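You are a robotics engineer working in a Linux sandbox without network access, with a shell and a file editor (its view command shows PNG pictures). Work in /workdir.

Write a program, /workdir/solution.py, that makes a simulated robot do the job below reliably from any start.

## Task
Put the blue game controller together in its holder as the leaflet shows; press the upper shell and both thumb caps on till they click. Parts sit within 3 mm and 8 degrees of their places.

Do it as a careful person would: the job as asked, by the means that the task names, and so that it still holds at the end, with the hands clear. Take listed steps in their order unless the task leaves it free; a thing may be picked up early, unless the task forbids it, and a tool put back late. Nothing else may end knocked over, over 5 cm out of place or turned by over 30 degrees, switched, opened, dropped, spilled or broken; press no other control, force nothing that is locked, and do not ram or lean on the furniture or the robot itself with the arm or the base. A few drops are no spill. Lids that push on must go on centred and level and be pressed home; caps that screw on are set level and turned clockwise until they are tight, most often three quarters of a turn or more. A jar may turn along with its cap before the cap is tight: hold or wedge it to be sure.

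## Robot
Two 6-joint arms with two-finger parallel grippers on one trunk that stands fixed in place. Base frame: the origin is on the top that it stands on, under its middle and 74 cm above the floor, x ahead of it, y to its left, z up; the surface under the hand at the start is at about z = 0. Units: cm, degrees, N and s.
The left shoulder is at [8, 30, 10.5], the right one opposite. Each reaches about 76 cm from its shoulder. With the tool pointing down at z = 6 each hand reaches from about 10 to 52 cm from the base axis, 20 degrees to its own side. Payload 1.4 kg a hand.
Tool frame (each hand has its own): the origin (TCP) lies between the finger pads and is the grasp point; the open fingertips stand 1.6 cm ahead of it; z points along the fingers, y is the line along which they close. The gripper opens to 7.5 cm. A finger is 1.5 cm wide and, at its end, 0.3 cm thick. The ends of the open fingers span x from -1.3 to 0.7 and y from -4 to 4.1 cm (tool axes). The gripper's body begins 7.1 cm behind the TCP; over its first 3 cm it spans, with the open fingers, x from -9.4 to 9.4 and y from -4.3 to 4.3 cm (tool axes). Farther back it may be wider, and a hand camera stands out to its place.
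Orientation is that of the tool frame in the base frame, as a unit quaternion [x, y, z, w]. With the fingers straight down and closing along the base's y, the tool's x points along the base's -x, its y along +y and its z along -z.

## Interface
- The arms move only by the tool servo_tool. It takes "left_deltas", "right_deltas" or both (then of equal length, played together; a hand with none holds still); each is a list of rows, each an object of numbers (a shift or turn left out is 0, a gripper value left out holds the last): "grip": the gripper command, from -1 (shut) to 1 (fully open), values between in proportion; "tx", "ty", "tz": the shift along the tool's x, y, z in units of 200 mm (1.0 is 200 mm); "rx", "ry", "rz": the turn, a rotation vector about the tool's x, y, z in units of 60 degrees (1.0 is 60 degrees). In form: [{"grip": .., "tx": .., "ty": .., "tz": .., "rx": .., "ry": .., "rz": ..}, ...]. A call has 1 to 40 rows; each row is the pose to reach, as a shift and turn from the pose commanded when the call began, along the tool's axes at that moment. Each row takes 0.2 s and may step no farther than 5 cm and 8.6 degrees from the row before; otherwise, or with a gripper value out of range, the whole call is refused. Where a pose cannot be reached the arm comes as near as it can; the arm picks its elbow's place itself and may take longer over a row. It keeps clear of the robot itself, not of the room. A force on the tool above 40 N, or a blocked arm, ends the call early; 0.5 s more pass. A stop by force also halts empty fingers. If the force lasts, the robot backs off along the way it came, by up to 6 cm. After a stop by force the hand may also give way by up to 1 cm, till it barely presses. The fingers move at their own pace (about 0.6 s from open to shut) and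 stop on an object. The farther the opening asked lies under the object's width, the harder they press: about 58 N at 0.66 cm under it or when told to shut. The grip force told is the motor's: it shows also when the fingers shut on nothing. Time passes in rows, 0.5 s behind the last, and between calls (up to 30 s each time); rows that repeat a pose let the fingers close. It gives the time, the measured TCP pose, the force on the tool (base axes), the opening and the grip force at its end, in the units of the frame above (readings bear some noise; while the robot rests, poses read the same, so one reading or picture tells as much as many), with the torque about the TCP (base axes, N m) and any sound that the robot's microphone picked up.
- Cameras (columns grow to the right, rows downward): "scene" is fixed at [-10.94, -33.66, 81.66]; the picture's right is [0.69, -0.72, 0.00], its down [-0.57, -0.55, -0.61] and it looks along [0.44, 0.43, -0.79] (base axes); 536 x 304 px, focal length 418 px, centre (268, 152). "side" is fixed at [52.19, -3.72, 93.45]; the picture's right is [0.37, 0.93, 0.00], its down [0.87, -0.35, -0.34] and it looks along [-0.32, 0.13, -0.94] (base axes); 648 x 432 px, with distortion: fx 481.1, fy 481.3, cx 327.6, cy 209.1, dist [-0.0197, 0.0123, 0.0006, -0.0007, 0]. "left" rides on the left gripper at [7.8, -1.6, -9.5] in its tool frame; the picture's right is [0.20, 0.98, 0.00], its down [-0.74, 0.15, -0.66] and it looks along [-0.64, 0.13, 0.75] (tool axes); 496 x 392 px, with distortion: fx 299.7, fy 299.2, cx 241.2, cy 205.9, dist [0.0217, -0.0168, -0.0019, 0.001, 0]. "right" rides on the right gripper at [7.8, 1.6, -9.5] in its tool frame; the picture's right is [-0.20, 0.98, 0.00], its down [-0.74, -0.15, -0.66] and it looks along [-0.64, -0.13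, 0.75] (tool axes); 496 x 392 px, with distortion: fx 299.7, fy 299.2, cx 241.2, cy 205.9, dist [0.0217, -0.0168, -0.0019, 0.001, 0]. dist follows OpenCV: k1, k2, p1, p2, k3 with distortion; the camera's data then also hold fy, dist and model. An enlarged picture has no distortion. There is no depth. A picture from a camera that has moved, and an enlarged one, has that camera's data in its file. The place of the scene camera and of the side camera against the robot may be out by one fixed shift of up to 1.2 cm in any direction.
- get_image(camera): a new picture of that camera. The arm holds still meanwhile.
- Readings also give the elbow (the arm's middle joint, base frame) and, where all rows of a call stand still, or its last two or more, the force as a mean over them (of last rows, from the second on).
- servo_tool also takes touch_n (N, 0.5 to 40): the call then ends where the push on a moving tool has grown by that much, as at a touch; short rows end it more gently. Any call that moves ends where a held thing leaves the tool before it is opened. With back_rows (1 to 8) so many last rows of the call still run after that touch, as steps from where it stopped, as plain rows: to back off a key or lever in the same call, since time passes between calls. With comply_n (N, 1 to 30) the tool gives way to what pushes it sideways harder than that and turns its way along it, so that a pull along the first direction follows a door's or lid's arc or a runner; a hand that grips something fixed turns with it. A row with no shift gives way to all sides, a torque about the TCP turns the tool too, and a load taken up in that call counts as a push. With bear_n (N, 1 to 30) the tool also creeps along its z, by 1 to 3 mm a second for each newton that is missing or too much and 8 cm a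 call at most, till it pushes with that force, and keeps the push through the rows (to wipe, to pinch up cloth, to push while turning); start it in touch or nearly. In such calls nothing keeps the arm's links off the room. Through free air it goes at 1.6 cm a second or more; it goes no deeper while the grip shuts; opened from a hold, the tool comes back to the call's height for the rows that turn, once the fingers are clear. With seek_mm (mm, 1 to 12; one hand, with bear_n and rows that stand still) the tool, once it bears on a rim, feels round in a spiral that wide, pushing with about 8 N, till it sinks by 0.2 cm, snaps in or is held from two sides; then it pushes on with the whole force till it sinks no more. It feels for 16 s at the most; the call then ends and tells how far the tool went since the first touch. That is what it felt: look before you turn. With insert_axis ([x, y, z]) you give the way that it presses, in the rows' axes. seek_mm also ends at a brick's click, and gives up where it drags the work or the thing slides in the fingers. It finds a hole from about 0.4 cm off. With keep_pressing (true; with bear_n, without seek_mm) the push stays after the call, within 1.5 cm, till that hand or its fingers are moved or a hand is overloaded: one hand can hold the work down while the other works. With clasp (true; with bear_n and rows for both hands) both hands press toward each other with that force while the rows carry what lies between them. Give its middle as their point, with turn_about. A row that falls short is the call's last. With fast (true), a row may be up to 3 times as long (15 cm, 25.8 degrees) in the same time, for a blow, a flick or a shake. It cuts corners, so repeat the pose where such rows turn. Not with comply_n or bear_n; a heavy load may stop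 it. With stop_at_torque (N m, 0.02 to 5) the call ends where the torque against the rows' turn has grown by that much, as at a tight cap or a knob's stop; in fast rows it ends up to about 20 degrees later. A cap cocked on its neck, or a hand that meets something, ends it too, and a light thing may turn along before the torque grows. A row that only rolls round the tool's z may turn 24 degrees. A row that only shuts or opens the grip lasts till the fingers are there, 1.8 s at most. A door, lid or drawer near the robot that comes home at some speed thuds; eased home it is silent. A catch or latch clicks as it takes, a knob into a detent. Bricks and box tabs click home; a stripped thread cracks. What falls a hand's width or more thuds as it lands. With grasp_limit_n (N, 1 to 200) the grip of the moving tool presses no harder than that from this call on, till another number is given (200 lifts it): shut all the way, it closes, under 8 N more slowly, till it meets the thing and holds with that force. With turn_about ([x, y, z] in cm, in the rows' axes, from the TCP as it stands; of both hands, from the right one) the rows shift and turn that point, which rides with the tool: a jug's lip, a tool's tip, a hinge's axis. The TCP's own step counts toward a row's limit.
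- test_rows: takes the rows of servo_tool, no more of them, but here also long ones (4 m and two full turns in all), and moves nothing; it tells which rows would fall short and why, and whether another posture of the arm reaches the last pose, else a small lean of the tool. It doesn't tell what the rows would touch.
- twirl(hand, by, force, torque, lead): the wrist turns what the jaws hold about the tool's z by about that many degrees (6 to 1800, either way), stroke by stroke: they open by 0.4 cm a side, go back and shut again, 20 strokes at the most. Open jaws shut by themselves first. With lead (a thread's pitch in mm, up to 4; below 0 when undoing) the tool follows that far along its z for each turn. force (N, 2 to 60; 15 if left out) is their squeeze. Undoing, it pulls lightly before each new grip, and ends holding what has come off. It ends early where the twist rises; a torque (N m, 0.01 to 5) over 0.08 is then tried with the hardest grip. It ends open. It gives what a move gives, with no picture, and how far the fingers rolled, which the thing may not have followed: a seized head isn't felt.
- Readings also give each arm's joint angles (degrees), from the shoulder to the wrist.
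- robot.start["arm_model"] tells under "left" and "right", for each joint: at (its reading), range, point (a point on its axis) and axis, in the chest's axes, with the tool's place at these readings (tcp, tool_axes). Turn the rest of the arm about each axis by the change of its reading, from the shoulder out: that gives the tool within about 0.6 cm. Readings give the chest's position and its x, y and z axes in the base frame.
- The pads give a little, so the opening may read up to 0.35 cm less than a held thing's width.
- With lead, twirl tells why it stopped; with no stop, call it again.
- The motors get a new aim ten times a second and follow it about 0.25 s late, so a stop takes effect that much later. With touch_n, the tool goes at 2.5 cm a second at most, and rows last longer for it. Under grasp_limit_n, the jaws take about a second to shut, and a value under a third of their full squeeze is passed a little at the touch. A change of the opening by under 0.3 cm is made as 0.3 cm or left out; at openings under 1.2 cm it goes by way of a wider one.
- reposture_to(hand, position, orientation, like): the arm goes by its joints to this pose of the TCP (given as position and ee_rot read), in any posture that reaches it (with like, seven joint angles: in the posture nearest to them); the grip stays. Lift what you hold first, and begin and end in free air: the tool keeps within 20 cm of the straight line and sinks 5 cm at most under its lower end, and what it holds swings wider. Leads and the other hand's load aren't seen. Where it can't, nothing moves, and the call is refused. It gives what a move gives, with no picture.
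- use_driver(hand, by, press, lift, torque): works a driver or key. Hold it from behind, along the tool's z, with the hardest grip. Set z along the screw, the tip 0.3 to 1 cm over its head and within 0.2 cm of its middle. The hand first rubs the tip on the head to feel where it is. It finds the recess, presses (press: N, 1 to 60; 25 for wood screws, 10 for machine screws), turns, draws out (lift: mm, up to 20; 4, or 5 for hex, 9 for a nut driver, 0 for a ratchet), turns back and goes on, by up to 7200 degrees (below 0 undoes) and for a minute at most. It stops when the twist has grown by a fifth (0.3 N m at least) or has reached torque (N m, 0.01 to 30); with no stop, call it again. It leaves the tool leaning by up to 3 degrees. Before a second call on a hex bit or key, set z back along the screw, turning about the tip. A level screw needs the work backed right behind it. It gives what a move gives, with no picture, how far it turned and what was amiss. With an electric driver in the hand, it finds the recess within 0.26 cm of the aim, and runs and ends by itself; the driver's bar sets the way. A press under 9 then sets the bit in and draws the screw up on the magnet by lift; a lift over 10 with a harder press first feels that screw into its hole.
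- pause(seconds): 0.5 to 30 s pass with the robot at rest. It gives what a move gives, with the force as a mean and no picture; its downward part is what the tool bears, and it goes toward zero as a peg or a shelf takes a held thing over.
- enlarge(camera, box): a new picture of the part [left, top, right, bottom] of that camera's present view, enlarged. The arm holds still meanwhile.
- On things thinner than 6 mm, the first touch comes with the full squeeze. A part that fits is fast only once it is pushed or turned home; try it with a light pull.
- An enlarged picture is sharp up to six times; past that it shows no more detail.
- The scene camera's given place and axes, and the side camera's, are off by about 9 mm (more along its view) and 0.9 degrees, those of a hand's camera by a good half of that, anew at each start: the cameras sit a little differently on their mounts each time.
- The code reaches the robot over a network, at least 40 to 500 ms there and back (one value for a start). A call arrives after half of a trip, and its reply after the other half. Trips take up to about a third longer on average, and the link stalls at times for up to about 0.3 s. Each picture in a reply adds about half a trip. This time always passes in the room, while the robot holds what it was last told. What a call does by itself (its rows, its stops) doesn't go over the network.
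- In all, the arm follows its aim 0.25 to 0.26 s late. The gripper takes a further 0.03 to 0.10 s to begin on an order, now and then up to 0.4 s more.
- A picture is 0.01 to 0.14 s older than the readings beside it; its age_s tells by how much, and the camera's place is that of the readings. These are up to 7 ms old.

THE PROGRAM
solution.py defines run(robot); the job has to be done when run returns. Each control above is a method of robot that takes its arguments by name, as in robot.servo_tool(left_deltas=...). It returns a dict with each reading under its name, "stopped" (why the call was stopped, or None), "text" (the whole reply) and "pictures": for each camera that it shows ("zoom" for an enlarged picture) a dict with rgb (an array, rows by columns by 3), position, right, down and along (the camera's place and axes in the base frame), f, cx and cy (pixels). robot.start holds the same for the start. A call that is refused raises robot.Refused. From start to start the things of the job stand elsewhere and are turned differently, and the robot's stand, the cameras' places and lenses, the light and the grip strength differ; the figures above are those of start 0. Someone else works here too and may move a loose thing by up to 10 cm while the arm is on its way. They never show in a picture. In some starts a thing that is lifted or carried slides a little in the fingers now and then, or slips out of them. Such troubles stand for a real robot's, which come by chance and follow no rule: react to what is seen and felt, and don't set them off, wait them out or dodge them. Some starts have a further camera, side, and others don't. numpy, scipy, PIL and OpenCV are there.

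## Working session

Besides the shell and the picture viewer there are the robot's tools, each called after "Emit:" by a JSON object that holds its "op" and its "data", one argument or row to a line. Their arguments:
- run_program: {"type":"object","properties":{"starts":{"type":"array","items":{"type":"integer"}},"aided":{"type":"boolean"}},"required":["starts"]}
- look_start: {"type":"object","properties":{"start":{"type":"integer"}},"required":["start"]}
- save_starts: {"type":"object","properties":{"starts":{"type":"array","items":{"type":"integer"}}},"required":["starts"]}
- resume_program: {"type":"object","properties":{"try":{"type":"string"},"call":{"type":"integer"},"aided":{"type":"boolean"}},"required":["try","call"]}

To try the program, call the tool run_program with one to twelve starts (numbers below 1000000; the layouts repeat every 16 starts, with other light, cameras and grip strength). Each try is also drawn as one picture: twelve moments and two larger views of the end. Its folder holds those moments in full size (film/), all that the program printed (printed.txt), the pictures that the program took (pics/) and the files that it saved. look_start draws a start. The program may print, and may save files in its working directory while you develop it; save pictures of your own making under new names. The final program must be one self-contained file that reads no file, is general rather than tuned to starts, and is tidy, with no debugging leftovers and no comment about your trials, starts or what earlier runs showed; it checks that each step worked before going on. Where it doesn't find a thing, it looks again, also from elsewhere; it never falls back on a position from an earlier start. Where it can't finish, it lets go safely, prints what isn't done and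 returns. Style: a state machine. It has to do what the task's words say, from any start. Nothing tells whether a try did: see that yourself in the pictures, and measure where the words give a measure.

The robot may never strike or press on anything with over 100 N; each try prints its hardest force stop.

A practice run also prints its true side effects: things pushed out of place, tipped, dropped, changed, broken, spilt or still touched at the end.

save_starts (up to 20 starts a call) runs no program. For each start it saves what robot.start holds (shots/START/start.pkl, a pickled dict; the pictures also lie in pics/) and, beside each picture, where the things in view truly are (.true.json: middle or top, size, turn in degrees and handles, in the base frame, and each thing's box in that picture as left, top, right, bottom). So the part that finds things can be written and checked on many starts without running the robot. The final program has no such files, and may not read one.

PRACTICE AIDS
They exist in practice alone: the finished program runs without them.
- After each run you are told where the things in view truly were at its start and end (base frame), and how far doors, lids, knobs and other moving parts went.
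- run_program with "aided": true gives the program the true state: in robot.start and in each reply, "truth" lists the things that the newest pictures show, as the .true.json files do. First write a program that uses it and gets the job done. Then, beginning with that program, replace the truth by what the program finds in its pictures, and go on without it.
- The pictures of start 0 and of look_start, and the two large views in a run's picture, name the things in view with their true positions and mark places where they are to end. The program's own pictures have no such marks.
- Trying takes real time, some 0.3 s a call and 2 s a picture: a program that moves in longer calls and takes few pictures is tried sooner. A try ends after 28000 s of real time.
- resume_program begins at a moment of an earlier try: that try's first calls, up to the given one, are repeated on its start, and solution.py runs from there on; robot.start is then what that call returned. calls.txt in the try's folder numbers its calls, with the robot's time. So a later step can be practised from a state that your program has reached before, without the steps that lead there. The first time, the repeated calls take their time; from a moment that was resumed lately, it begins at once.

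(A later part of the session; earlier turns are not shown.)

```bash
cd /workdir && md5sum solution.py && wc solution.py && ls runs | tail -5
```

```text
6349b230d827b39d049597a16109d119  solution.py
  2327  13786 117539 solution.py
086_start195
086_start196
086_start197
086_start198
086_start199
```

Emit:
{"op": "run_program", "data": {
  "starts": [200,201,202,203,204,205,206,207,208,209,210,211]
}}

```text
start 200: the program ran to its end; ended at 744 s after 617 calls; force stops 0; side effects: none; picture: runs/087_start200/film.png
truly, at the start (base frame, cm): red rumble motor middle [31.7, 0.2, 1.2], turned 5.0 degrees; yellow rumble motor middle [26.0, 32.3, 1.2], turned -80.0 degrees; battery pack middle [34.9, 25.9, 0.6], turned 16.0 degrees; controller board middle [15.0, 24.5, 1.1], turned 93.0 degrees; cross key middle [16.0, 6.4, 0.9], turned -84.0 degrees; orange key row middle [13.9, -9.3, 0.9], turned 161.0 degrees; upper controller shell middle [33.2, -17.4, 1.0], turned -5.0 degrees; thumb cap middle [45.5, 5.5, 0.9], turned -147.0 degrees; thumb cap middle [44.0, 11.3, 0.9], turned -25.0 degrees; small board rest middle [41.5, 31.0, 0.7], turned -90.0 degrees; keypad board middle [42.0, -35.0, 2.4], turned -90.0 degrees; key switch middle [27.8, -30.5, 0.8], turned -90.0 degrees; key switch middle [28.2, -25.5, 0.8], turned -90.0 degrees; key switch middle [28.2, -35.5, 0.8], turned -90.0 degrees; key switch middle [22.4, -30.5, 0.8], turned -90.0 degrees; key switch middle [22.0, -25.5, 0.8], turned -90.0 degrees
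truly, at the end (base frame, cm): red rumble motor middle [29.2, 17.9, 2.1], turned 80.0 degrees; yellow rumble motor middle [29.3, 6.0, 2.1], turned -140.0 degrees; battery pack middle [33.4, 12.0, 1.5], turned -90.0 degrees; controller board middle [33.5, 12.0, 3.2], turned -91.0 degrees; cross key middle [32.6, 12.0, 3.2], turned -1.0 degrees; orange key row middle [34.9, 12.0, 3.2], turned -91.0 degrees; upper controller shell middle [31.7, 12.0, 2.8], turned -90.0 degrees; thumb cap middle [33.4, 7.0, 4.3], turned -41.0 degrees; thumb cap middle [33.5, 17.0, 4.3], turned 51.0 degrees; small board rest middle [41.5, 31.0, 0.7], turned -90.0 degrees; keypad board middle [42.0, -35.0, 2.4], turned -90.0 degrees; key switch middle [27.8, -30.5, 0.8], turned -90.0 degrees; key switch middle [28.2, -25.5, 0.8], turned -90.0 degrees; key switch middle [28.2, -35.5, 0.8], turned -90.0 degrees; key switch middle [22.4, -30.5, 0.8], turned -90.0 degrees; key switch middle [22.0, -25.5, 0.8], turned -90.0 degrees
battery: the battery isn't where it was seen
the controller is assembled

start 201: the program ran to its end; ended at 637 s after 581 calls; force stops 0; side effects: none; picture: runs/087_start201/film.png
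truly, at the start (base frame, cm): red rumble motor middle [38.8, 36.4, 1.2], turned 155.0 degrees; yellow rumble motor middle [49.4, 15.3, 1.2], turned -8.0 degrees; battery pack middle [46.4, 25.4, 0.6], turned 115.0 degrees; controller board middle [20.9, 25.8, 1.1], turned -4.0 degrees; cross key middle [38.9, 29.6, 0.9], turned -44.0 degrees; orange key row middle [11.5, 5.1, 0.9], turned 11.0 degrees; upper controller shell middle [34.2, -4.0, 1.0], turned 31.0 degrees; thumb cap middle [46.9, -11.2, 0.9], turned 75.0 degrees; thumb cap middle [24.7, 18.3, 0.9], turned -88.0 degrees; keypad board middle [47.0, -30.0, 2.4], turned -90.0 degrees; key switch middle [33.2, -30.5, 0.8], turned -90.0 degrees; key switch middle [32.8, -25.5, 0.8], turned -90.0 degrees; small board rest middle [46.5, 36.0, 0.7], turned -90.0 degrees; key switch middle [33.2, -20.5, 0.8], turned -90.0 degrees; lower controller shell middle [36.8, 17.0, 1.7], turned -90.0 degrees; key switch middle [27.0, -30.5, 0.8], turned -90.0 degrees
truly, at the end (base frame, cm): red rumble motor middle [34.2, 22.9, 2.1], turned 139.0 degrees; yellow rumble motor middle [34.3, 11.1, 2.1], turned 81.0 degrees; battery pack middle [38.5, 17.0, 1.5], turned 90.0 degrees; controller board middle [38.5, 17.1, 3.2], turned -91.0 degrees; cross key middle [37.7, 17.0, 3.2], turned -1.0 degrees; orange key row middle [39.9, 17.0, 3.2], turned 90.0 degrees; upper controller shell middle [36.7, 17.0, 2.8], turned -90.0 degrees; thumb cap middle [38.4, 12.1, 4.3], turned 163.0 degrees; thumb cap middle [38.5, 22.1, 4.3], turned -56.0 degrees; keypad board middle [47.0, -30.0, 2.4], turned -90.0 degrees; key switch middle [33.2, -30.5, 0.8], turned -90.0 degrees; long board rest middle [47.0, -30.0, 0.7],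 turned -90.0 degrees; key switch middle [32.8, -25.5, 0.8], turned -90.0 degrees; small board rest middle [46.5, 36.0, 0.7], turned -90.0 degrees; key switch middle [33.2, -20.5, 0.8], turned -90.0 degrees; lower controller shell middle [36.7, 17.0, 1.7], turned -90.0 degrees
battery: the battery has gone from under the hand
the controller is assembled

start 202: the program ran to its end; ended at 577 s after 579 calls; force stops 0; side effects: none; picture: runs/087_start202/film.png
truly, at the start (base frame, cm): red rumble motor middle [18.4, -0.4, 1.2], turned 168.0 degrees; yellow rumble motor middle [41.9, 26.0, 1.2], turned 65.0 degrees; battery pack middle [16.9, 14.2, 0.6], turned -94.0 degrees; controller board middle [54.5, 40.7, 1.1], turned 159.0 degrees; cross key middle [25.1, -4.7, 0.9], turned 128.0 degrees; orange key row middle [44.7, 4.5, 0.9], turned -128.0 degrees; upper controller shell middle [35.8, -9.6, 1.0], turned -99.0 degrees; thumb cap middle [20.7, 21.2, 0.9], turned 47.0 degrees; thumb cap middle [45.7, -1.4, 0.9], turned 115.0 degrees; key switch middle [32.8, -30.5, 0.8], turned -90.0 degrees; keypad board middle [47.0, -35.0, 2.4], turned -90.0 degrees; key switch middle [33.2, -25.5, 0.8], turned -90.0 degrees; key switch middle [33.2, -35.5, 0.8], turned -90.0 degrees; small board rest middle [49.5, 33.1, 0.7], turned -89.0 degrees; key switch middle [27.4, -30.5, 0.8], turned -90.0 degrees; key switch middle [27.0, -25.5, 0.8], turned -90.0 degrees
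truly, at the end (base frame, cm): red rumble motor middle [34.3, 18.0, 2.1], turned -165.0 degrees; yellow rumble motor middle [34.3, 6.2, 2.1], turned 38.0 degrees; battery pack middle [38.4, 12.0, 1.5], turned -90.0 degrees; controller board middle [38.4, 12.0, 3.2], turned -91.0 degrees; cross key middle [37.7, 12.0, 3.2], turned 180.0 degrees; orange key row middle [39.9, 12.0, 3.2], turned -90.0 degrees; upper controller shell middle [36.7, 12.1, 2.8], turned -90.0 degrees; thumb cap middle [38.4, 7.0, 4.3], turned 62.0 degrees; thumb cap middle [38.5, 17.0, 4.3], turned 82.0 degrees; key switch middle [32.8, -30.5, 0.8], turned -90.0 degrees; key switch middle [33.2, -25.5, 0.8], turned -90.0 degrees; keypad board middle [47.0, -35.0, 2.4], turned -90.0 degrees; small board rest middle [49.5, 33.1, 0.7], turned -89.0 degrees; key switch middle [33.2, -35.5, 0.8], turned -90.0 degrees; key switch middle [27.4, -30.5, 0.8], turned -90.0 degrees; key switch middle [27.0, -25.5, 0.8], turned -90.0 degrees
the controller is assembled

start 203: the program ran to its end; ended at 853 s after 593 calls; force stops 0; side effects: none; picture: runs/087_start203/film.png
truly, at the start (base frame, cm): red rumble motor middle [13.5, 57.3, 1.2], turned -106.0 degrees; yellow rumble motor middle [38.7, 54.0, 1.2], turned 92.0 degrees; battery pack middle [21.2, 47.1, 0.6], turned -157.0 degrees; controller board middle [33.4, 65.6, 1.1], turned -143.0 degrees; cross key middle [27.4, 34.0, 0.9], turned 126.0 degrees; orange key row middle [17.7, 20.7, 0.9], turned 35.0 degrees; upper controller shell middle [36.4, 18.0, 1.0], turned 150.0 degrees; thumb cap middle [49.8, 46.8, 0.9], turned 6.0 degrees; thumb cap middle [17.9, 37.5, 0.9], turned -47.0 degrees; keypad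 case middle [36.2, -20.0, 1.0], turned -90.0 degrees; keypad battery middle [46.5, -43.5, 0.5], turned -90.0 degrees; keypad cover middle [27.0, -20.0, 0.6], turned -90.0 degrees; small board rest middle [40.3, 62.3, 0.7], turned -72.0 degrees; leaflet middle [63.6, -20.0, 13.3], turned -90.0 degrees; key switch middle [33.2, -5.5, 0.8], turned -90.0 degrees; keypad board middle [47.0, -5.0, 2.4], turned -90.0 degrees
truly, at the end (base frame, cm): red rumble motor middle [34.3, 47.8, 2.1], turned -151.0 degrees; yellow rumble motor middle [34.2, 36.0, 2.1], turned 3.0 degrees; battery pack middle [38.5, 41.9, 1.5], turned 90.0 degrees; controller board middle [38.5, 41.9, 3.2], turned -91.0 degrees; cross key middle [37.7, 41.9, 3.2], turned 89.0 degrees; orange key row middle [40.0, 41.9, 3.2], turned 89.0 degrees; upper controller shell middle [36.8, 41.9, 2.8], turned -90.0 degrees; thumb cap middle [38.4, 36.9, 4.3], turned -40.0 degrees; thumb cap middle [38.5, 46.9, 4.3], turned -95.0 degrees; keypad case middle [36.2, -20.0, 1.0], turned -90.0 degrees; keypad battery middle [46.5, -43.5, 0.5], turned -90.0 degrees; keypad cover middle [27.0, -20.0, 0.6], turned -90.0 degrees; small board rest middle [40.3, 62.2, 0.7], turned -71.0 degrees; leaflet middle [63.6, -20.0, 13.3], turned -90.0 degrees; key switch middle [33.2, -5.5, 0.8], turned -90.0 degrees; keypad board middle [47.0, -5.0, 2.4], turned -90.0 degrees
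board: stopped in row 5 (left hand): the held thing left the tool; the commanded pose is now the measured one
board: slipped out of the fingers
the controller is assembled

start 204: the program ran to its end; ended at 922 s after 859 calls; force stops 0; side effects: none; picture: runs/087_start204/film.png
truly, at the start (base frame, cm): red rumble motor middle [18.1, -6.0, 1.2], turned -178.0 degrees; yellow rumble motor middle [26.5, 13.9, 1.2], turned 137.0 degrees; battery pack middle [35.7, 36.7, 0.6], turned -159.0 degrees; controller board middle [20.3, 24.5, 1.1], turned -92.0 degrees; cross key middle [45.9, 5.8, 0.9], turned 115.0 degrees; orange key row middle [22.2, -12.5, 0.9], turned 6.0 degrees; upper controller shell middle [40.4, -9.4, 1.0], turned 88.0 degrees; thumb cap middle [27.0, -7.3, 0.9], turned -56.0 degrees; thumb cap middle [49.7, 11.4, 0.9], turned -116.0 degrees; small board rest middle [46.5, 31.0, 0.7], turned -90.0 degrees; key switch middle [32.8, -30.5, 0.8], turned -90.0 degrees; keypad board middle [47.0, -35.0, 2.4], turned -90.0 degrees; key switch middle [33.2, -25.5, 0.8], turned -90.0 degrees; key switch middle [33.2, -35.5, 0.8], turned -90.0 degrees; long board rest middle [47.0, -35.0, 0.7], turned -90.0 degrees; key switch middle [27.4, -30.5, 0.8], turned -90.0 degrees
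truly, at the end (base frame, cm): red rumble motor middle [34.2, 17.9, 2.1], turned 153.0 degrees; yellow rumble motor middle [34.3, 6.1, 2.1], turned 151.0 degrees; battery pack middle [38.4, 12.0, 1.5], turned -90.0 degrees; controller board middle [38.4, 12.0, 3.2], turned -91.0 degrees; cross key middle [37.6, 12.0, 3.2], turned 179.0 degrees; orange key row middle [39.9, 12.0, 3.2], turned 89.0 degrees; upper controller shell middle [36.7, 12.0, 2.8], turned -90.0 degrees; thumb cap middle [38.5, 17.0, 4.3], turned 62.0 degrees; thumb cap middle [38.4, 7.0, 4.3], turned 168.0 degrees; small board rest middle [46.5, 31.0, 0.7], turned -90.0 degrees; keypad board middle [47.0, -35.0, 2.4], turned -90.0 degrees; key switch middle [32.8, -30.5, 0.8], turned -90.0 degrees; key switch middle [33.2, -25.5, 0.8], turned -90.0 degrees; key switch middle [33.2, -35.5, 0.8], turned -90.0 degrees; key switch middle [27.4, -30.5, 0.8], turned -90.0 degrees; key switch middle [27.0, -25.5, 0.8], turned -90.0 degrees
battery: stopped in row 7 (left hand): the held thing left the tool; the commanded pose is now the measured one
battery: slipped out of the fingers
upper shell: stopped in row 5 (left hand): the held thing left the tool; the commanded pose is now the measured one
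upper shell: slipped out of the fingers
left thumb cap: the left thumb cap isn't where it was seen
right thumb cap: stopped in row 11 (left hand): the held thing left the tool; the commanded pose is now the measured one
right thumb cap: slipped out of the fingers
the controller is assembled

start 205: the program ran to its end; ended at 659 s after 536 calls; force stops 0; side effects: none; picture: runs/087_start205/film.png
truly, at the start (base frame, cm): red rumble motor middle [28.4, 47.9, 1.2], turned 146.0 degrees; yellow rumble motor middle [16.1, 45.5, 1.2], turned 161.0 degrees; battery pack middle [16.8, 38.8, 0.6], turned -160.0 degrees; controller board middle [33.9, 35.9, 1.1], turned -171.0 degrees; cross key middle [27.1, 14.1, 0.9], turned 20.0 degrees; orange key row middle [24.8, 24.4, 0.9], turned 169.0 degrees; upper controller shell middle [30.1, -0.5, 1.0], turned -117.0 degrees; thumb cap middle [16.7, 17.0, 0.9], turned -53.0 degrees; thumb cap middle [26.2, 19.6, 0.9], turned -64.0 degrees; keypad board middle [47.0, -25.0, 2.4], turned -90.0 degrees; lower controller shell middle [36.8, 22.0, 1.7], turned -90.0 degrees; key switch middle [33.2, -25.5, 0.8], turned -90.0 degrees; long board rest middle [47.0, -25.0, 0.7], turned -90.0 degrees; keypad case middle [36.2, -40.0, 1.0], turned -90.0 degrees; key switch middle [32.8, -20.5, 0.8], turned -90.0 degrees; small board rest middle [46.5, 41.0, 0.7], turned -90.0 degrees
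truly, at the end (base frame, cm): red rumble motor middle [34.3, 27.9, 2.1], turned 177.0 degrees; yellow rumble motor middle [34.3, 16.0, 2.1], turned 161.0 degrees; battery pack middle [38.5, 22.0, 1.5], turned 90.0 degrees; controller board middle [38.5, 22.0, 3.2], turned -90.0 degrees; cross key middle [37.7, 22.0, 3.2], turned 90.0 degrees; orange key row middle [39.9, 22.0, 3.2], turned 90.0 degrees; upper controller shell middle [36.8, 22.0, 2.8], turned -90.0 degrees; thumb cap middle [38.5, 27.0, 4.3], turned -21.0 degrees; thumb cap middle [38.5, 17.0, 4.3], turned -63.0 degrees; keypad board middle [47.0, -25.0, 2.4], turned -90.0 degrees; lower controller shell middle [36.8, 22.0, 1.7], turned -90.0 degrees; key switch middle [33.2, -25.5, 0.8], turned -90.0 degrees; long board rest middle [47.0, -25.0, 0.7], turned -90.0 degrees; keypad case middle [36.2, -40.0, 1.0], turned -90.0 degrees; key switch middle [32.8, -20.5, 0.8], turned -90.0 degrees; small board rest middle [46.5, 41.0, 0.7], turned -90.0 degrees
the controller is assembled

start 206: the program ran to its end; ended at 685 s after 622 calls; force stops 0; side effects: none; picture: runs/087_start206/film.png
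truly, at the start (base frame, cm): red rumble motor middle [23.6, 7.5, 1.2], turned 67.0 degrees; yellow rumble motor middle [28.5, 33.9, 1.2], turned -85.0 degrees; battery pack middle [17.2, 17.7, 0.6], turned -85.0 degrees; controller board middle [37.7, 30.8, 1.1], turned -180.0 degrees; cross key middle [14.5, 1.6, 0.9], turned -145.0 degrees; orange key row middle [45.6, 7.5, 0.9], turned 1.0 degrees; upper controller shell middle [38.6, -7.8, 1.0], turned 89.0 degrees; thumb cap middle [29.3, -4.7, 0.9], turned 112.0 degrees; thumb cap middle [23.9, 0.6, 0.9], turned -120.0 degrees; keypad board middle [47.0, -30.0, 2.4], turned -90.0 degrees; key switch middle [33.2, -30.5, 0.8], turned -90.0 degrees; long board rest middle [47.0, -30.0, 0.7], turned -90.0 degrees; key switch middle [32.8, -25.5, 0.8], turned -90.0 degrees; small board rest middle [46.5, 36.0, 0.7], turned -90.0 degrees; lower controller shell middle [36.8, 17.0, 1.7], turned -90.0 degrees; key switch middle [27.4, -25.5, 0.8], turned -90.0 degrees
truly, at the end (base frame, cm): red rumble motor middle [34.3, 22.9, 2.1], turned 112.0 degrees; yellow rumble motor middle [34.2, 11.0, 2.1], turned -100.0 degrees; battery pack middle [38.5, 16.9, 1.5], turned -90.0 degrees; controller board middle [38.4, 16.9, 3.2], turned -90.0 degrees; cross key middle [37.6, 16.9, 3.2], turned -90.0 degrees; orange key row middle [39.9, 16.9, 3.2], turned -90.0 degrees; upper controller shell middle [36.7, 16.9, 2.8], turned -90.0 degrees; thumb cap middle [38.4, 11.9, 4.3], turned 67.0 degrees; thumb cap middle [38.4, 21.9, 4.3], turned -60.0 degrees; keypad board middle [47.0, -30.0, 2.4], turned -90.0 degrees; key switch middle [33.2, -30.5, 0.8], turned -90.0 degrees; long board rest middle [47.0, -30.0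, 0.7], turned -90.0 degrees; key switch middle [32.8, -25.5, 0.8], turned -90.0 degrees; small board rest middle [46.5, 36.0, 0.7], turned -90.0 degrees; lower controller shell middle [36.7, 16.9, 1.7], turned -90.0 degrees; key switch middle [27.4, -25.5, 0.8], turned -90.0 degrees
cross key: the cross key has gone from under the hand
the controller is assembled

start 207: the program ran to its end; ended at 662 s after 685 calls; force stops 0; side effects: none; picture: runs/087_start207/film.png
truly, at the start (base frame, cm): red rumble motor middle [25.1, 12.7, 1.2], turned 132.0 degrees; yellow rumble motor middle [25.4, 1.3, 1.2], turned -96.0 degrees; battery pack middle [58.7, 39.5, 0.6], turned 100.0 degrees; controller board middle [37.7, 33.9, 1.1], turned 164.0 degrees; cross key middle [18.6, -11.1, 0.9], turned -39.0 degrees; orange key row middle [15.0, 2.5, 0.9], turned -106.0 degrees; upper controller shell middle [40.0, -10.1, 1.0], turned -90.0 degrees; thumb cap middle [20.3, 5.7, 0.9], turned -108.0 degrees; thumb cap middle [51.2, -12.6, 0.9], turned 27.0 degrees; small board rest middle [46.5, 31.0, 0.7], turned -90.0 degrees; key switch middle [32.8, -30.5, 0.8], turned -90.0 degrees; key switch middle [33.2, -25.5, 0.8], turned -90.0 degrees; keypad board middle [47.0, -35.0, 2.4], turned -90.0 degrees; key switch middle [33.2, -35.5, 0.8], turned -90.0 degrees; long board rest middle [47.0, -35.0, 0.7], turned -90.0 degrees; key switch middle [27.4, -30.5, 0.8], turned -90.0 degrees
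truly, at the end (base frame, cm): red rumble motor middle [34.3, 18.0, 2.1], turned 147.0 degrees; yellow rumble motor middle [34.4, 6.1, 2.1], turned -65.0 degrees; controller board middle [38.5, 12.1, 3.2], turned -90.0 degrees; cross key middle [37.7, 12.1, 3.2], turned 90.0 degrees; orange key row middle [39.9, 12.1, 3.2], turned -90.0 degrees; upper controller shell middle [36.7, 12.1, 2.8], turned -90.0 degrees; thumb cap middle [38.5, 17.1, 4.3], turned -79.0 degrees; thumb cap middle [38.4, 7.1, 4.3], turned -156.0 degrees; small board rest middle [46.5, 31.0, 0.7], turned -90.0 degrees; keypad board middle [47.0, -35.0, 2.4], turned -90.0 degrees; key switch middle [32.8, -30.5, 0.8], turned -90.0 degrees; key switch middle [33.2, -25.5, 0.8], turned -90.0 degrees; long board rest middle [47.0, -35.0, 0.7], turned -90.0 degrees; key switch middle [33.2, -35.5, 0.8], turned -90.0 degrees; key switch middle [27.4, -30.5, 0.8], turned -90.0 degrees; key switch middle [27.0, -25.5, 0.8], turned -90.0 degrees
the controller is assembled

start 208: the program ran to its end; ended at 593 s after 604 calls; force stops 0; side effects: none; picture: runs/087_start208/film.png
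truly, at the start (base frame, cm): red rumble motor middle [34.8, 17.3, 1.2], turned -2.0 degrees; yellow rumble motor middle [11.7, 13.7, 1.2], turned -55.0 degrees; battery pack middle [35.9, 5.2, 0.6], turned -165.0 degrees; controller board middle [26.3, 35.8, 1.1], turned -5.0 degrees; cross key middle [44.2, -16.1, 0.9], turned -142.0 degrees; orange key row middle [17.3, 4.2, 0.9], turned 3.0 degrees; upper controller shell middle [23.8, -11.8, 1.0], turned -80.0 degrees; thumb cap middle [39.9, 20.4, 0.9], turned -136.0 degrees; thumb cap middle [30.4, 24.6, 0.9], turned -95.0 degrees; small board rest middle [36.5, 31.0, 0.7], turned -90.0 degrees; keypad board middle [37.0, -35.0, 2.4], turned -90.0 degrees; key switch middle [22.8, -30.5, 0.8], turned -90.0 degrees; key switch middle [23.2, -25.5, 0.8], turned -90.0 degrees; key switch middle [23.2, -35.5, 0.8], turned -90.0 degrees; leaflet middle [53.6, 12.0, 13.3], turned -90.0 degrees; lower controller shell middle [26.8, 12.0, 1.7], turned -90.0 degrees
truly, at the end (base frame, cm): red rumble motor middle [24.3, 18.0, 2.1], turned 13.0 degrees; yellow rumble motor middle [24.3, 6.1, 2.1], turned -70.0 degrees; battery pack middle [28.4, 12.1, 1.5], turned 90.0 degrees; controller board middle [28.5, 12.0, 3.2], turned -90.0 degrees; cross key middle [27.6, 12.0, 3.2], turned -1.0 degrees; orange key row middle [29.9, 12.0, 3.2], turned -90.0 degrees; upper controller shell middle [26.8, 12.0, 2.8], turned -90.0 degrees; thumb cap middle [28.4, 7.0, 4.3], turned -45.0 degrees; thumb cap middle [28.5, 17.0, 4.3], turned -109.0 degrees; small board rest middle [36.5, 31.0, 0.7], turned -90.0 degrees; keypad board middle [37.0, -35.0, 2.4], turned -90.0 degrees; key switch middle [22.8, -30.5, 0.8],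 turned -90.0 degrees; key switch middle [23.2, -25.5, 0.8], turned -90.0 degrees; key switch middle [23.2, -35.5, 0.8], turned -90.0 degrees; leaflet middle [53.6, 12.0, 13.3], turned -90.0 degrees; lower controller shell middle [26.8, 12.0, 1.7], turned -90.0 degrees
the controller is assembled

start 209: the program ran to its end; ended at 540 s after 527 calls; force stops 0; side effects: none; picture: runs/087_start209/film.png
truly, at the start (base frame, cm): red rumble motor middle [28.3, 14.8, 1.2], turned -44.0 degrees; yellow rumble motor middle [32.1, 48.1, 1.2], turned 52.0 degrees; battery pack middle [23.5, 31.6, 0.6], turned -59.0 degrees; controller board middle [23.1, 46.5, 1.1], turned 66.0 degrees; cross key middle [39.4, 4.2, 0.9], turned -119.0 degrees; orange key row middle [27.8, -6.2, 0.9], turned 145.0 degrees; upper controller shell middle [19.5, 6.9, 1.0], turned -86.0 degrees; thumb cap middle [45.1, 13.2, 0.9], turned -7.0 degrees; thumb cap middle [48.4, 20.9, 0.9], turned -16.0 degrees; keypad board middle [47.0, -25.0, 2.4], turned -90.0 degrees; lower controller shell middle [36.8, 22.0, 1.7], turned -90.0 degrees; long board rest middle [47.0, -25.0, 0.7], turned -90.0 degrees; keypad case middle [36.2, -40.0, 1.0], turned -90.0 degrees; key switch middle [32.8, -20.5, 0.8], turned -90.0 degrees; small board rest middle [46.5, 41.0, 0.7], turned -90.0 degrees; key switch middle [27.4, -20.5, 0.8], turned -90.0 degrees
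truly, at the end (base frame, cm): red rumble motor middle [34.3, 27.9, 2.1], turned -30.0 degrees; yellow rumble motor middle [34.3, 16.0, 2.1], turned 51.0 degrees; battery pack middle [38.4, 22.0, 1.5], turned -90.0 degrees; controller board middle [38.5, 21.9, 3.2], turned -90.0 degrees; cross key middle [37.6, 21.9, 3.2], turned -1.0 degrees; orange key row middle [39.9, 21.9, 3.2], turned 90.0 degrees; upper controller shell middle [36.7, 22.0, 2.8], turned -90.0 degrees; thumb cap middle [38.5, 26.9, 4.3], turned 127.0 degrees; thumb cap middle [38.4, 16.9, 4.3], turned 73.0 degrees; lower controller shell middle [36.7, 22.0, 1.7], turned -90.0 degrees; keypad board middle [47.0, -25.0, 2.4], turned -90.0 degrees; long board rest middle [47.0, -25.0, 0.7], turned -90.0 degrees; keypad case middle [36.2, -40.0, 1.0], turned -90.0 degrees; key switch middle [32.8, -20.5, 0.8], turned -90.0 degrees; small board rest middle [46.5, 41.0, 0.7], turned -90.0 degrees; key switch middle [27.4, -20.5, 0.8], turned -90.0 degrees
the controller is assembled

start 210: the program ran to its end; ended at 739 s after 594 calls; force stops 0; side effects: none; picture: runs/087_start210/film.png
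truly, at the start (base frame, cm): red rumble motor middle [23.5, 9.4, 1.2], turned -37.0 degrees; yellow rumble motor middle [25.0, 32.5, 1.2], turned -89.0 degrees; battery pack middle [19.9, 22.9, 0.6], turned -139.0 degrees; controller board middle [39.6, 34.1, 2.3], turned -41.0 degrees; cross key middle [9.8, 9.2, 0.9], turned -68.0 degrees; orange key row middle [19.5, -15.7, 0.9], turned 168.0 degrees; upper controller shell middle [31.6, -10.4, 1.0], turned -72.0 degrees; thumb cap middle [18.0, -8.5, 0.9], turned -147.0 degrees; thumb cap middle [20.3, 15.4, 0.9], turned -114.0 degrees; small board rest middle [39.8, 28.8, 0.7], turned -109.0 degrees; keypad board middle [42.0, -35.0, 2.4], turned -90.0 degrees; long board rest middle [42.0, -35.0, 0.7], turned -90.0 degrees; key switch middle [27.8, -30.5, 0.8], turned -90.0 degrees; key switch middle [28.2, -25.5, 0.8], turned -90.0 degrees; key switch middle [28.2, -35.5, 0.8], turned -90.0 degrees; key switch middle [22.4, -30.5, 0.8], turned -90.0 degrees
truly, at the end (base frame, cm): red rumble motor middle [29.3, 17.9, 2.1], turned -55.0 degrees; yellow rumble motor middle [29.3, 6.0, 2.1], turned -135.0 degrees; battery pack middle [33.5, 11.9, 1.5], turned 90.0 degrees; controller board middle [33.5, 11.9, 3.2], turned -90.0 degrees; cross key middle [32.7, 11.9, 3.2], turned -90.0 degrees; orange key row middle [34.9, 11.9, 3.2], turned -91.0 degrees; upper controller shell middle [31.8, 11.9, 2.8], turned -90.0 degrees; thumb cap middle [33.5, 16.9, 4.3], turned 165.0 degrees; thumb cap middle [33.5, 6.9, 4.3], turned -100.0 degrees; small board rest middle [39.8, 28.7, 0.7], turned -110.0 degrees; keypad board middle [42.0, -35.0, 2.4], turned -90.0 degrees; long board rest middle [42.0, -35.0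, 0.7], turned -90.0 degrees; key switch middle [27.8, -30.5, 0.8], turned -90.0 degrees; key switch middle [28.2, -25.5, 0.8], turned -90.0 degrees; key switch middle [28.2, -35.5, 0.8], turned -90.0 degrees; key switch middle [22.4, -30.5, 0.8], turned -90.0 degrees
the controller is assembled

start 211: the program ran to its end; ended at 664 s after 513 calls; force stops 0; side effects: none; picture: runs/087_start211/film.png
truly, at the start (base frame, cm): red rumble motor middle [44.0, 24.4, 1.2], turned -179.0 degrees; yellow rumble motor middle [19.0, 31.0, 1.2], turned -131.0 degrees; battery pack middle [22.8, 37.6, 0.6], turned 142.0 degrees; controller board middle [38.4, 38.6, 1.1], turned -171.0 degrees; cross key middle [32.4, 9.0, 0.9], turned -158.0 degrees; orange key row middle [28.2, 29.0, 0.9], turned 64.0 degrees; upper controller shell middle [36.0, -5.1, 1.0], turned 149.0 degrees; thumb cap middle [22.6, 13.1, 0.9], turned 42.0 degrees; thumb cap middle [22.4, 21.5, 0.9], turned -176.0 degrees; lower controller shell middle [36.8, 22.0, 1.7], turned -90.0 degrees; small board rest middle [45.5, 34.5, 0.7], turned -101.0 degrees; keypad board middle [47.0, -25.0, 2.4], turned -90.0 degrees; key switch middle [33.2, -25.5, 0.8], turned -90.0 degrees; long board rest middle [47.0, -25.0, 0.7], turned -90.0 degrees; keypad case middle [36.2, -40.0, 1.0], turned -90.0 degrees; key switch middle [32.8, -20.5, 0.8], turned -90.0 degrees
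truly, at the end (base frame, cm): red rumble motor middle [34.3, 27.9, 2.1], turned -135.0 degrees; battery pack middle [38.5, 21.9, 1.5], turned 90.0 degrees; controller board middle [38.4, 21.9, 3.2], turned -90.0 degrees; cross key middle [37.6, 21.9, 3.2], turned -90.0 degrees; orange key row middle [39.9, 21.9, 3.2], turned 90.0 degrees; upper controller shell middle [36.7, 21.9, 2.8], turned -90.0 degrees; thumb cap middle [38.5, 26.9, 4.3], turned 132.0 degrees; thumb cap middle [38.4, 16.9, 4.3], turned -103.0 degrees; lower controller shell middle [36.7, 21.9, 1.7], turned -90.0 degrees; small board rest middle [45.5, 34.5, 0.7], turned -101.0 degrees; keypad board middle [47.0, -25.0, 2.4], turned -90.0 degrees; key switch middle [33.2, -25.5, 0.8], turned -90.0 degrees; long board rest middle [47.0, -25.0, 0.7], turned -90.0 degrees; keypad case middle [36.2, -40.0, 1.0], turned -90.0 degrees; key switch middle [32.8, -20.5, 0.8], turned -90.0 degrees; key switch middle [27.0, -25.5, 0.8], turned -90.0 degrees
the controller is assembled
```

```bash
cd /workdir && md5sum solution.py && cp solution.py dev/final_087.py; cat dev/probe.py; for s in 207 211; do tail -2 runs/087_start$s/calls.txt | cut -c1-200; done; for s in $(seq 200 211); do echo "== $s"; cat runs/087_start$s/printed.txt | cut -c1-160; done
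```

```text
6349b230d827b39d049597a16109d119  solution.py
import numpy as np
def run(robot):
    seen = {}
    def note(r):
        for t in r.get("truth", []) or []:
            if "motor" in t["name"] or t["name"] == "battery pack":
                seen[t["name"]] = (np.round(t["centre"], 2).tolist(), t["yaw"], t["tilt"])
    note(robot.start)
    for step in [(0, 0), (0, -8), (0, -8), (6, 0), (0, -8), (6, 0), (0, 8), (0, 8), (6, 0), (0, -8), (0, -8)]:
        robot.servo_tool(left_deltas=[dict(tx=step[0] * k / 60, ty=step[1] * k / 60) for k in (1, 2, 3)])
        note(robot.get_image(camera="left")); note(robot.get_image(camera="scene"))
        if len(seen) == 3: break
    print(seen)
684 661.3 s servo_tool
685 662.1 s servo_tool
512 662.7 s servo_tool
513 663.8 s servo_tool
== 200
battery: the battery isn't where it was seen
the controller is assembled
== 201
battery: the battery has gone from under the hand
the controller is assembled
== 202
the controller is assembled
== 203
board: stopped in row 5 (left hand): the held thing left the tool; the commanded pose is now the measured one
board: slipped out of the fingers
the controller is assembled
== 204
battery: stopped in row 7 (left hand): the held thing left the tool; the commanded pose is now the measured one
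battery: slipped out of the fingers
upper shell: stopped in row 5 (left hand): the held thing left the tool; the commanded pose is now the measured one
upper shell: slipped out of the fingers
left thumb cap: the left thumb cap isn't where it was seen
right thumb cap: stopped in row 11 (left hand): the held thing left the tool; the commanded pose is now the measured one
right thumb cap: slipped out of the fingers
the controller is assembled
== 205
the controller is assembled
== 206
cross key: the cross key has gone from under the hand
the controller is assembled
== 207
the controller is assembled
== 208
the controller is assembled
== 209
the controller is assembled
== 210
the controller is assembled
== 211
the controller is assembled
```

View /workdir/runs/087_start204/film.png

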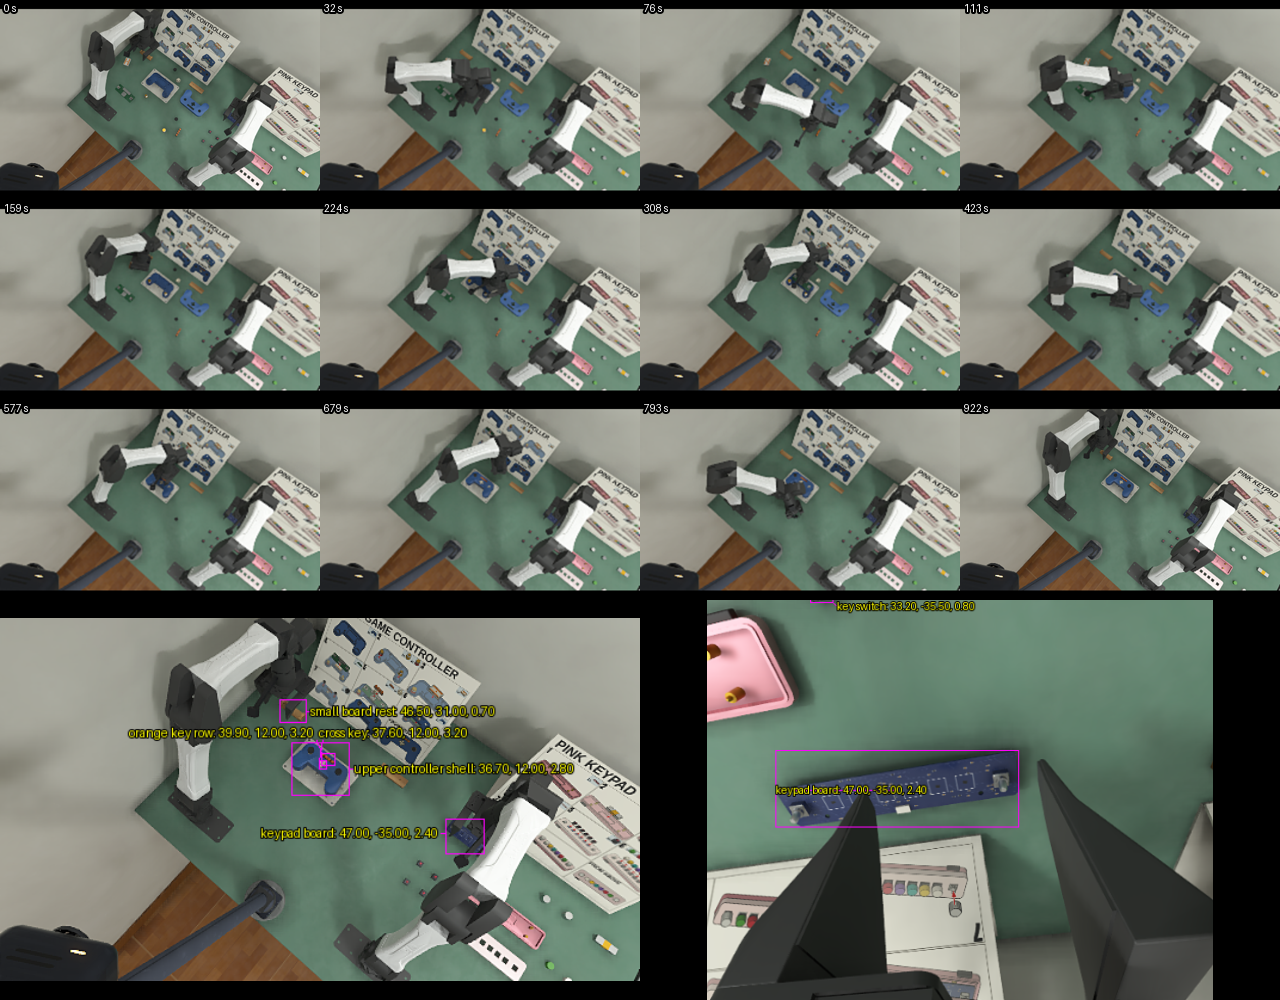

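```bash
cd /workdir && cp dev/probe.py solution.py && md5sum solution.py dev/final_087.py
```

```text
88325bc049d5aaad1a7fc8ea1fb2ae51  solution.py
6349b230d827b39d049597a16109d119  dev/final_087.py
```

Emit:
{"op": "resume_program", "data": {
  "try": "087_start207",
  "call": 685,
  "aided": true
}}

```text
start 207: the program ran to its end; ended at 664 s after 3 calls; force stops 0; side effects: none; picture: runs/088_start207/film.png
truly, at the start (base frame, cm): red rumble motor middle [25.1, 12.7, 1.2], turned 132.0 degrees; yellow rumble motor middle [25.4, 1.3, 1.2], turned -96.0 degrees; battery pack middle [58.7, 39.5, 0.6], turned 100.0 degrees; controller board middle [37.7, 33.9, 1.1], turned 164.0 degrees; cross key middle [18.6, -11.1, 0.9], turned -39.0 degrees; orange key row middle [15.0, 2.5, 0.9], turned -106.0 degrees; upper controller shell middle [40.0, -10.1, 1.0], turned -90.0 degrees; thumb cap middle [20.3, 5.7, 0.9], turned -108.0 degrees; thumb cap middle [51.2, -12.6, 0.9], turned 27.0 degrees; small board rest middle [46.5, 31.0, 0.7], turned -90.0 degrees; key switch middle [32.8, -30.5, 0.8], turned -90.0 degrees; key switch middle [33.2, -25.5, 0.8], turned -90.0 degrees; keypad board middle [47.0, -35.0, 2.4], turned -90.0 degrees; key switch middle [33.2, -35.5, 0.8], turned -90.0 degrees; long board rest middle [47.0, -35.0, 0.7], turned -90.0 degrees; key switch middle [27.4, -30.5, 0.8], turned -90.0 degrees
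truly, at the end (base frame, cm): red rumble motor middle [34.3, 18.0, 2.1], turned 147.0 degrees; yellow rumble motor middle [34.4, 6.1, 2.1], turned -65.0 degrees; controller board middle [38.5, 12.1, 3.2], turned -90.0 degrees; cross key middle [37.7, 12.1, 3.2], turned 90.0 degrees; orange key row middle [39.9, 12.1, 3.2], turned -90.0 degrees; upper controller shell middle [36.7, 12.1, 2.8], turned -90.0 degrees; thumb cap middle [38.5, 17.1, 4.3], turned -79.0 degrees; thumb cap middle [38.4, 7.1, 4.3], turned -156.0 degrees; small board rest middle [46.5, 31.0, 0.7], turned -90.0 degrees; keypad board middle [47.0, -35.0, 2.4], turned -90.0 degrees; key switch middle [32.8, -30.5, 0.8], turned -90.0 degrees; key switch middle [33.2, -25.5, 0.8], turned -90.0 degrees; long board rest middle [47.0, -35.0, 0.7], turned -90.0 degrees; key switch middle [33.2, -35.5, 0.8], turned -90.0 degrees; key switch middle [27.4, -30.5, 0.8], turned -90.0 degrees; key switch middle [27.0, -25.5, 0.8], turned -90.0 degrees
{'red rumble motor': ([34.3, 18.0, 2.1], 147.0, 0), 'yellow rumble motor': ([34.4, 6.1, 2.1], -65.0, 0), 'battery pack': ([38.4, 12.1, 1.5], 90.0, 0)}
```

Emit:
{"op": "resume_program", "data": {
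  "try": "087_start211",
  "call": 513,
  "aided": true
}}

```text
start 211: the program ran to its end; ended at 666 s after 3 calls; force stops 0; side effects: none; picture: runs/089_start211/film.png
truly, at the start (base frame, cm): red rumble motor middle [44.0, 24.4, 1.2], turned -179.0 degrees; yellow rumble motor middle [19.0, 31.0, 1.2], turned -131.0 degrees; battery pack middle [22.8, 37.6, 0.6], turned 142.0 degrees; controller board middle [38.4, 38.6, 1.1], turned -171.0 degrees; cross key middle [32.4, 9.0, 0.9], turned -158.0 degrees; orange key row middle [28.2, 29.0, 0.9], turned 64.0 degrees; upper controller shell middle [36.0, -5.1, 1.0], turned 149.0 degrees; thumb cap middle [22.6, 13.1, 0.9], turned 42.0 degrees; thumb cap middle [22.4, 21.5, 0.9], turned -176.0 degrees; lower controller shell middle [36.8, 22.0, 1.7], turned -90.0 degrees; small board rest middle [45.5, 34.5, 0.7], turned -101.0 degrees; keypad board middle [47.0, -25.0, 2.4], turned -90.0 degrees; key switch middle [33.2, -25.5, 0.8], turned -90.0 degrees; long board rest middle [47.0, -25.0, 0.7], turned -90.0 degrees; keypad case middle [36.2, -40.0, 1.0], turned -90.0 degrees; key switch middle [32.8, -20.5, 0.8], turned -90.0 degrees
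truly, at the end (base frame, cm): red rumble motor middle [34.3, 27.9, 2.1], turned -135.0 degrees; battery pack middle [38.5, 21.9, 1.5], turned 90.0 degrees; controller board middle [38.4, 21.9, 3.2], turned -90.0 degrees; cross key middle [37.6, 21.9, 3.2], turned -90.0 degrees; orange key row middle [39.9, 21.9, 3.2], turned 90.0 degrees; upper controller shell middle [36.7, 21.9, 2.8], turned -90.0 degrees; thumb cap middle [38.5, 26.9, 4.3], turned 132.0 degrees; thumb cap middle [38.4, 16.9, 4.3], turned -103.0 degrees; lower controller shell middle [36.7, 21.9, 1.7], turned -90.0 degrees; small board rest middle [45.5, 34.5, 0.7], turned -101.0 degrees; keypad board middle [47.0, -25.0, 2.4], turned -90.0 degrees; key switch middle [33.2, -25.5, 0.8], turned -90.0 degrees; long board rest middle [47.0, -25.0, 0.7], turned -90.0 degrees; keypad case middle [36.2, -40.0, 1.0], turned -90.0 degrees; key switch middle [32.8, -20.5, 0.8], turned -90.0 degrees; key switch middle [27.0, -25.5, 0.8], turned -90.0 degrees
{'red rumble motor': ([34.3, 27.9, 2.1], -135.0, 0), 'yellow rumble motor': ([34.3, 16.1, 2.1], 155.0, 0), 'battery pack': ([38.5, 21.9, 1.5], 90.0, 0)}
```

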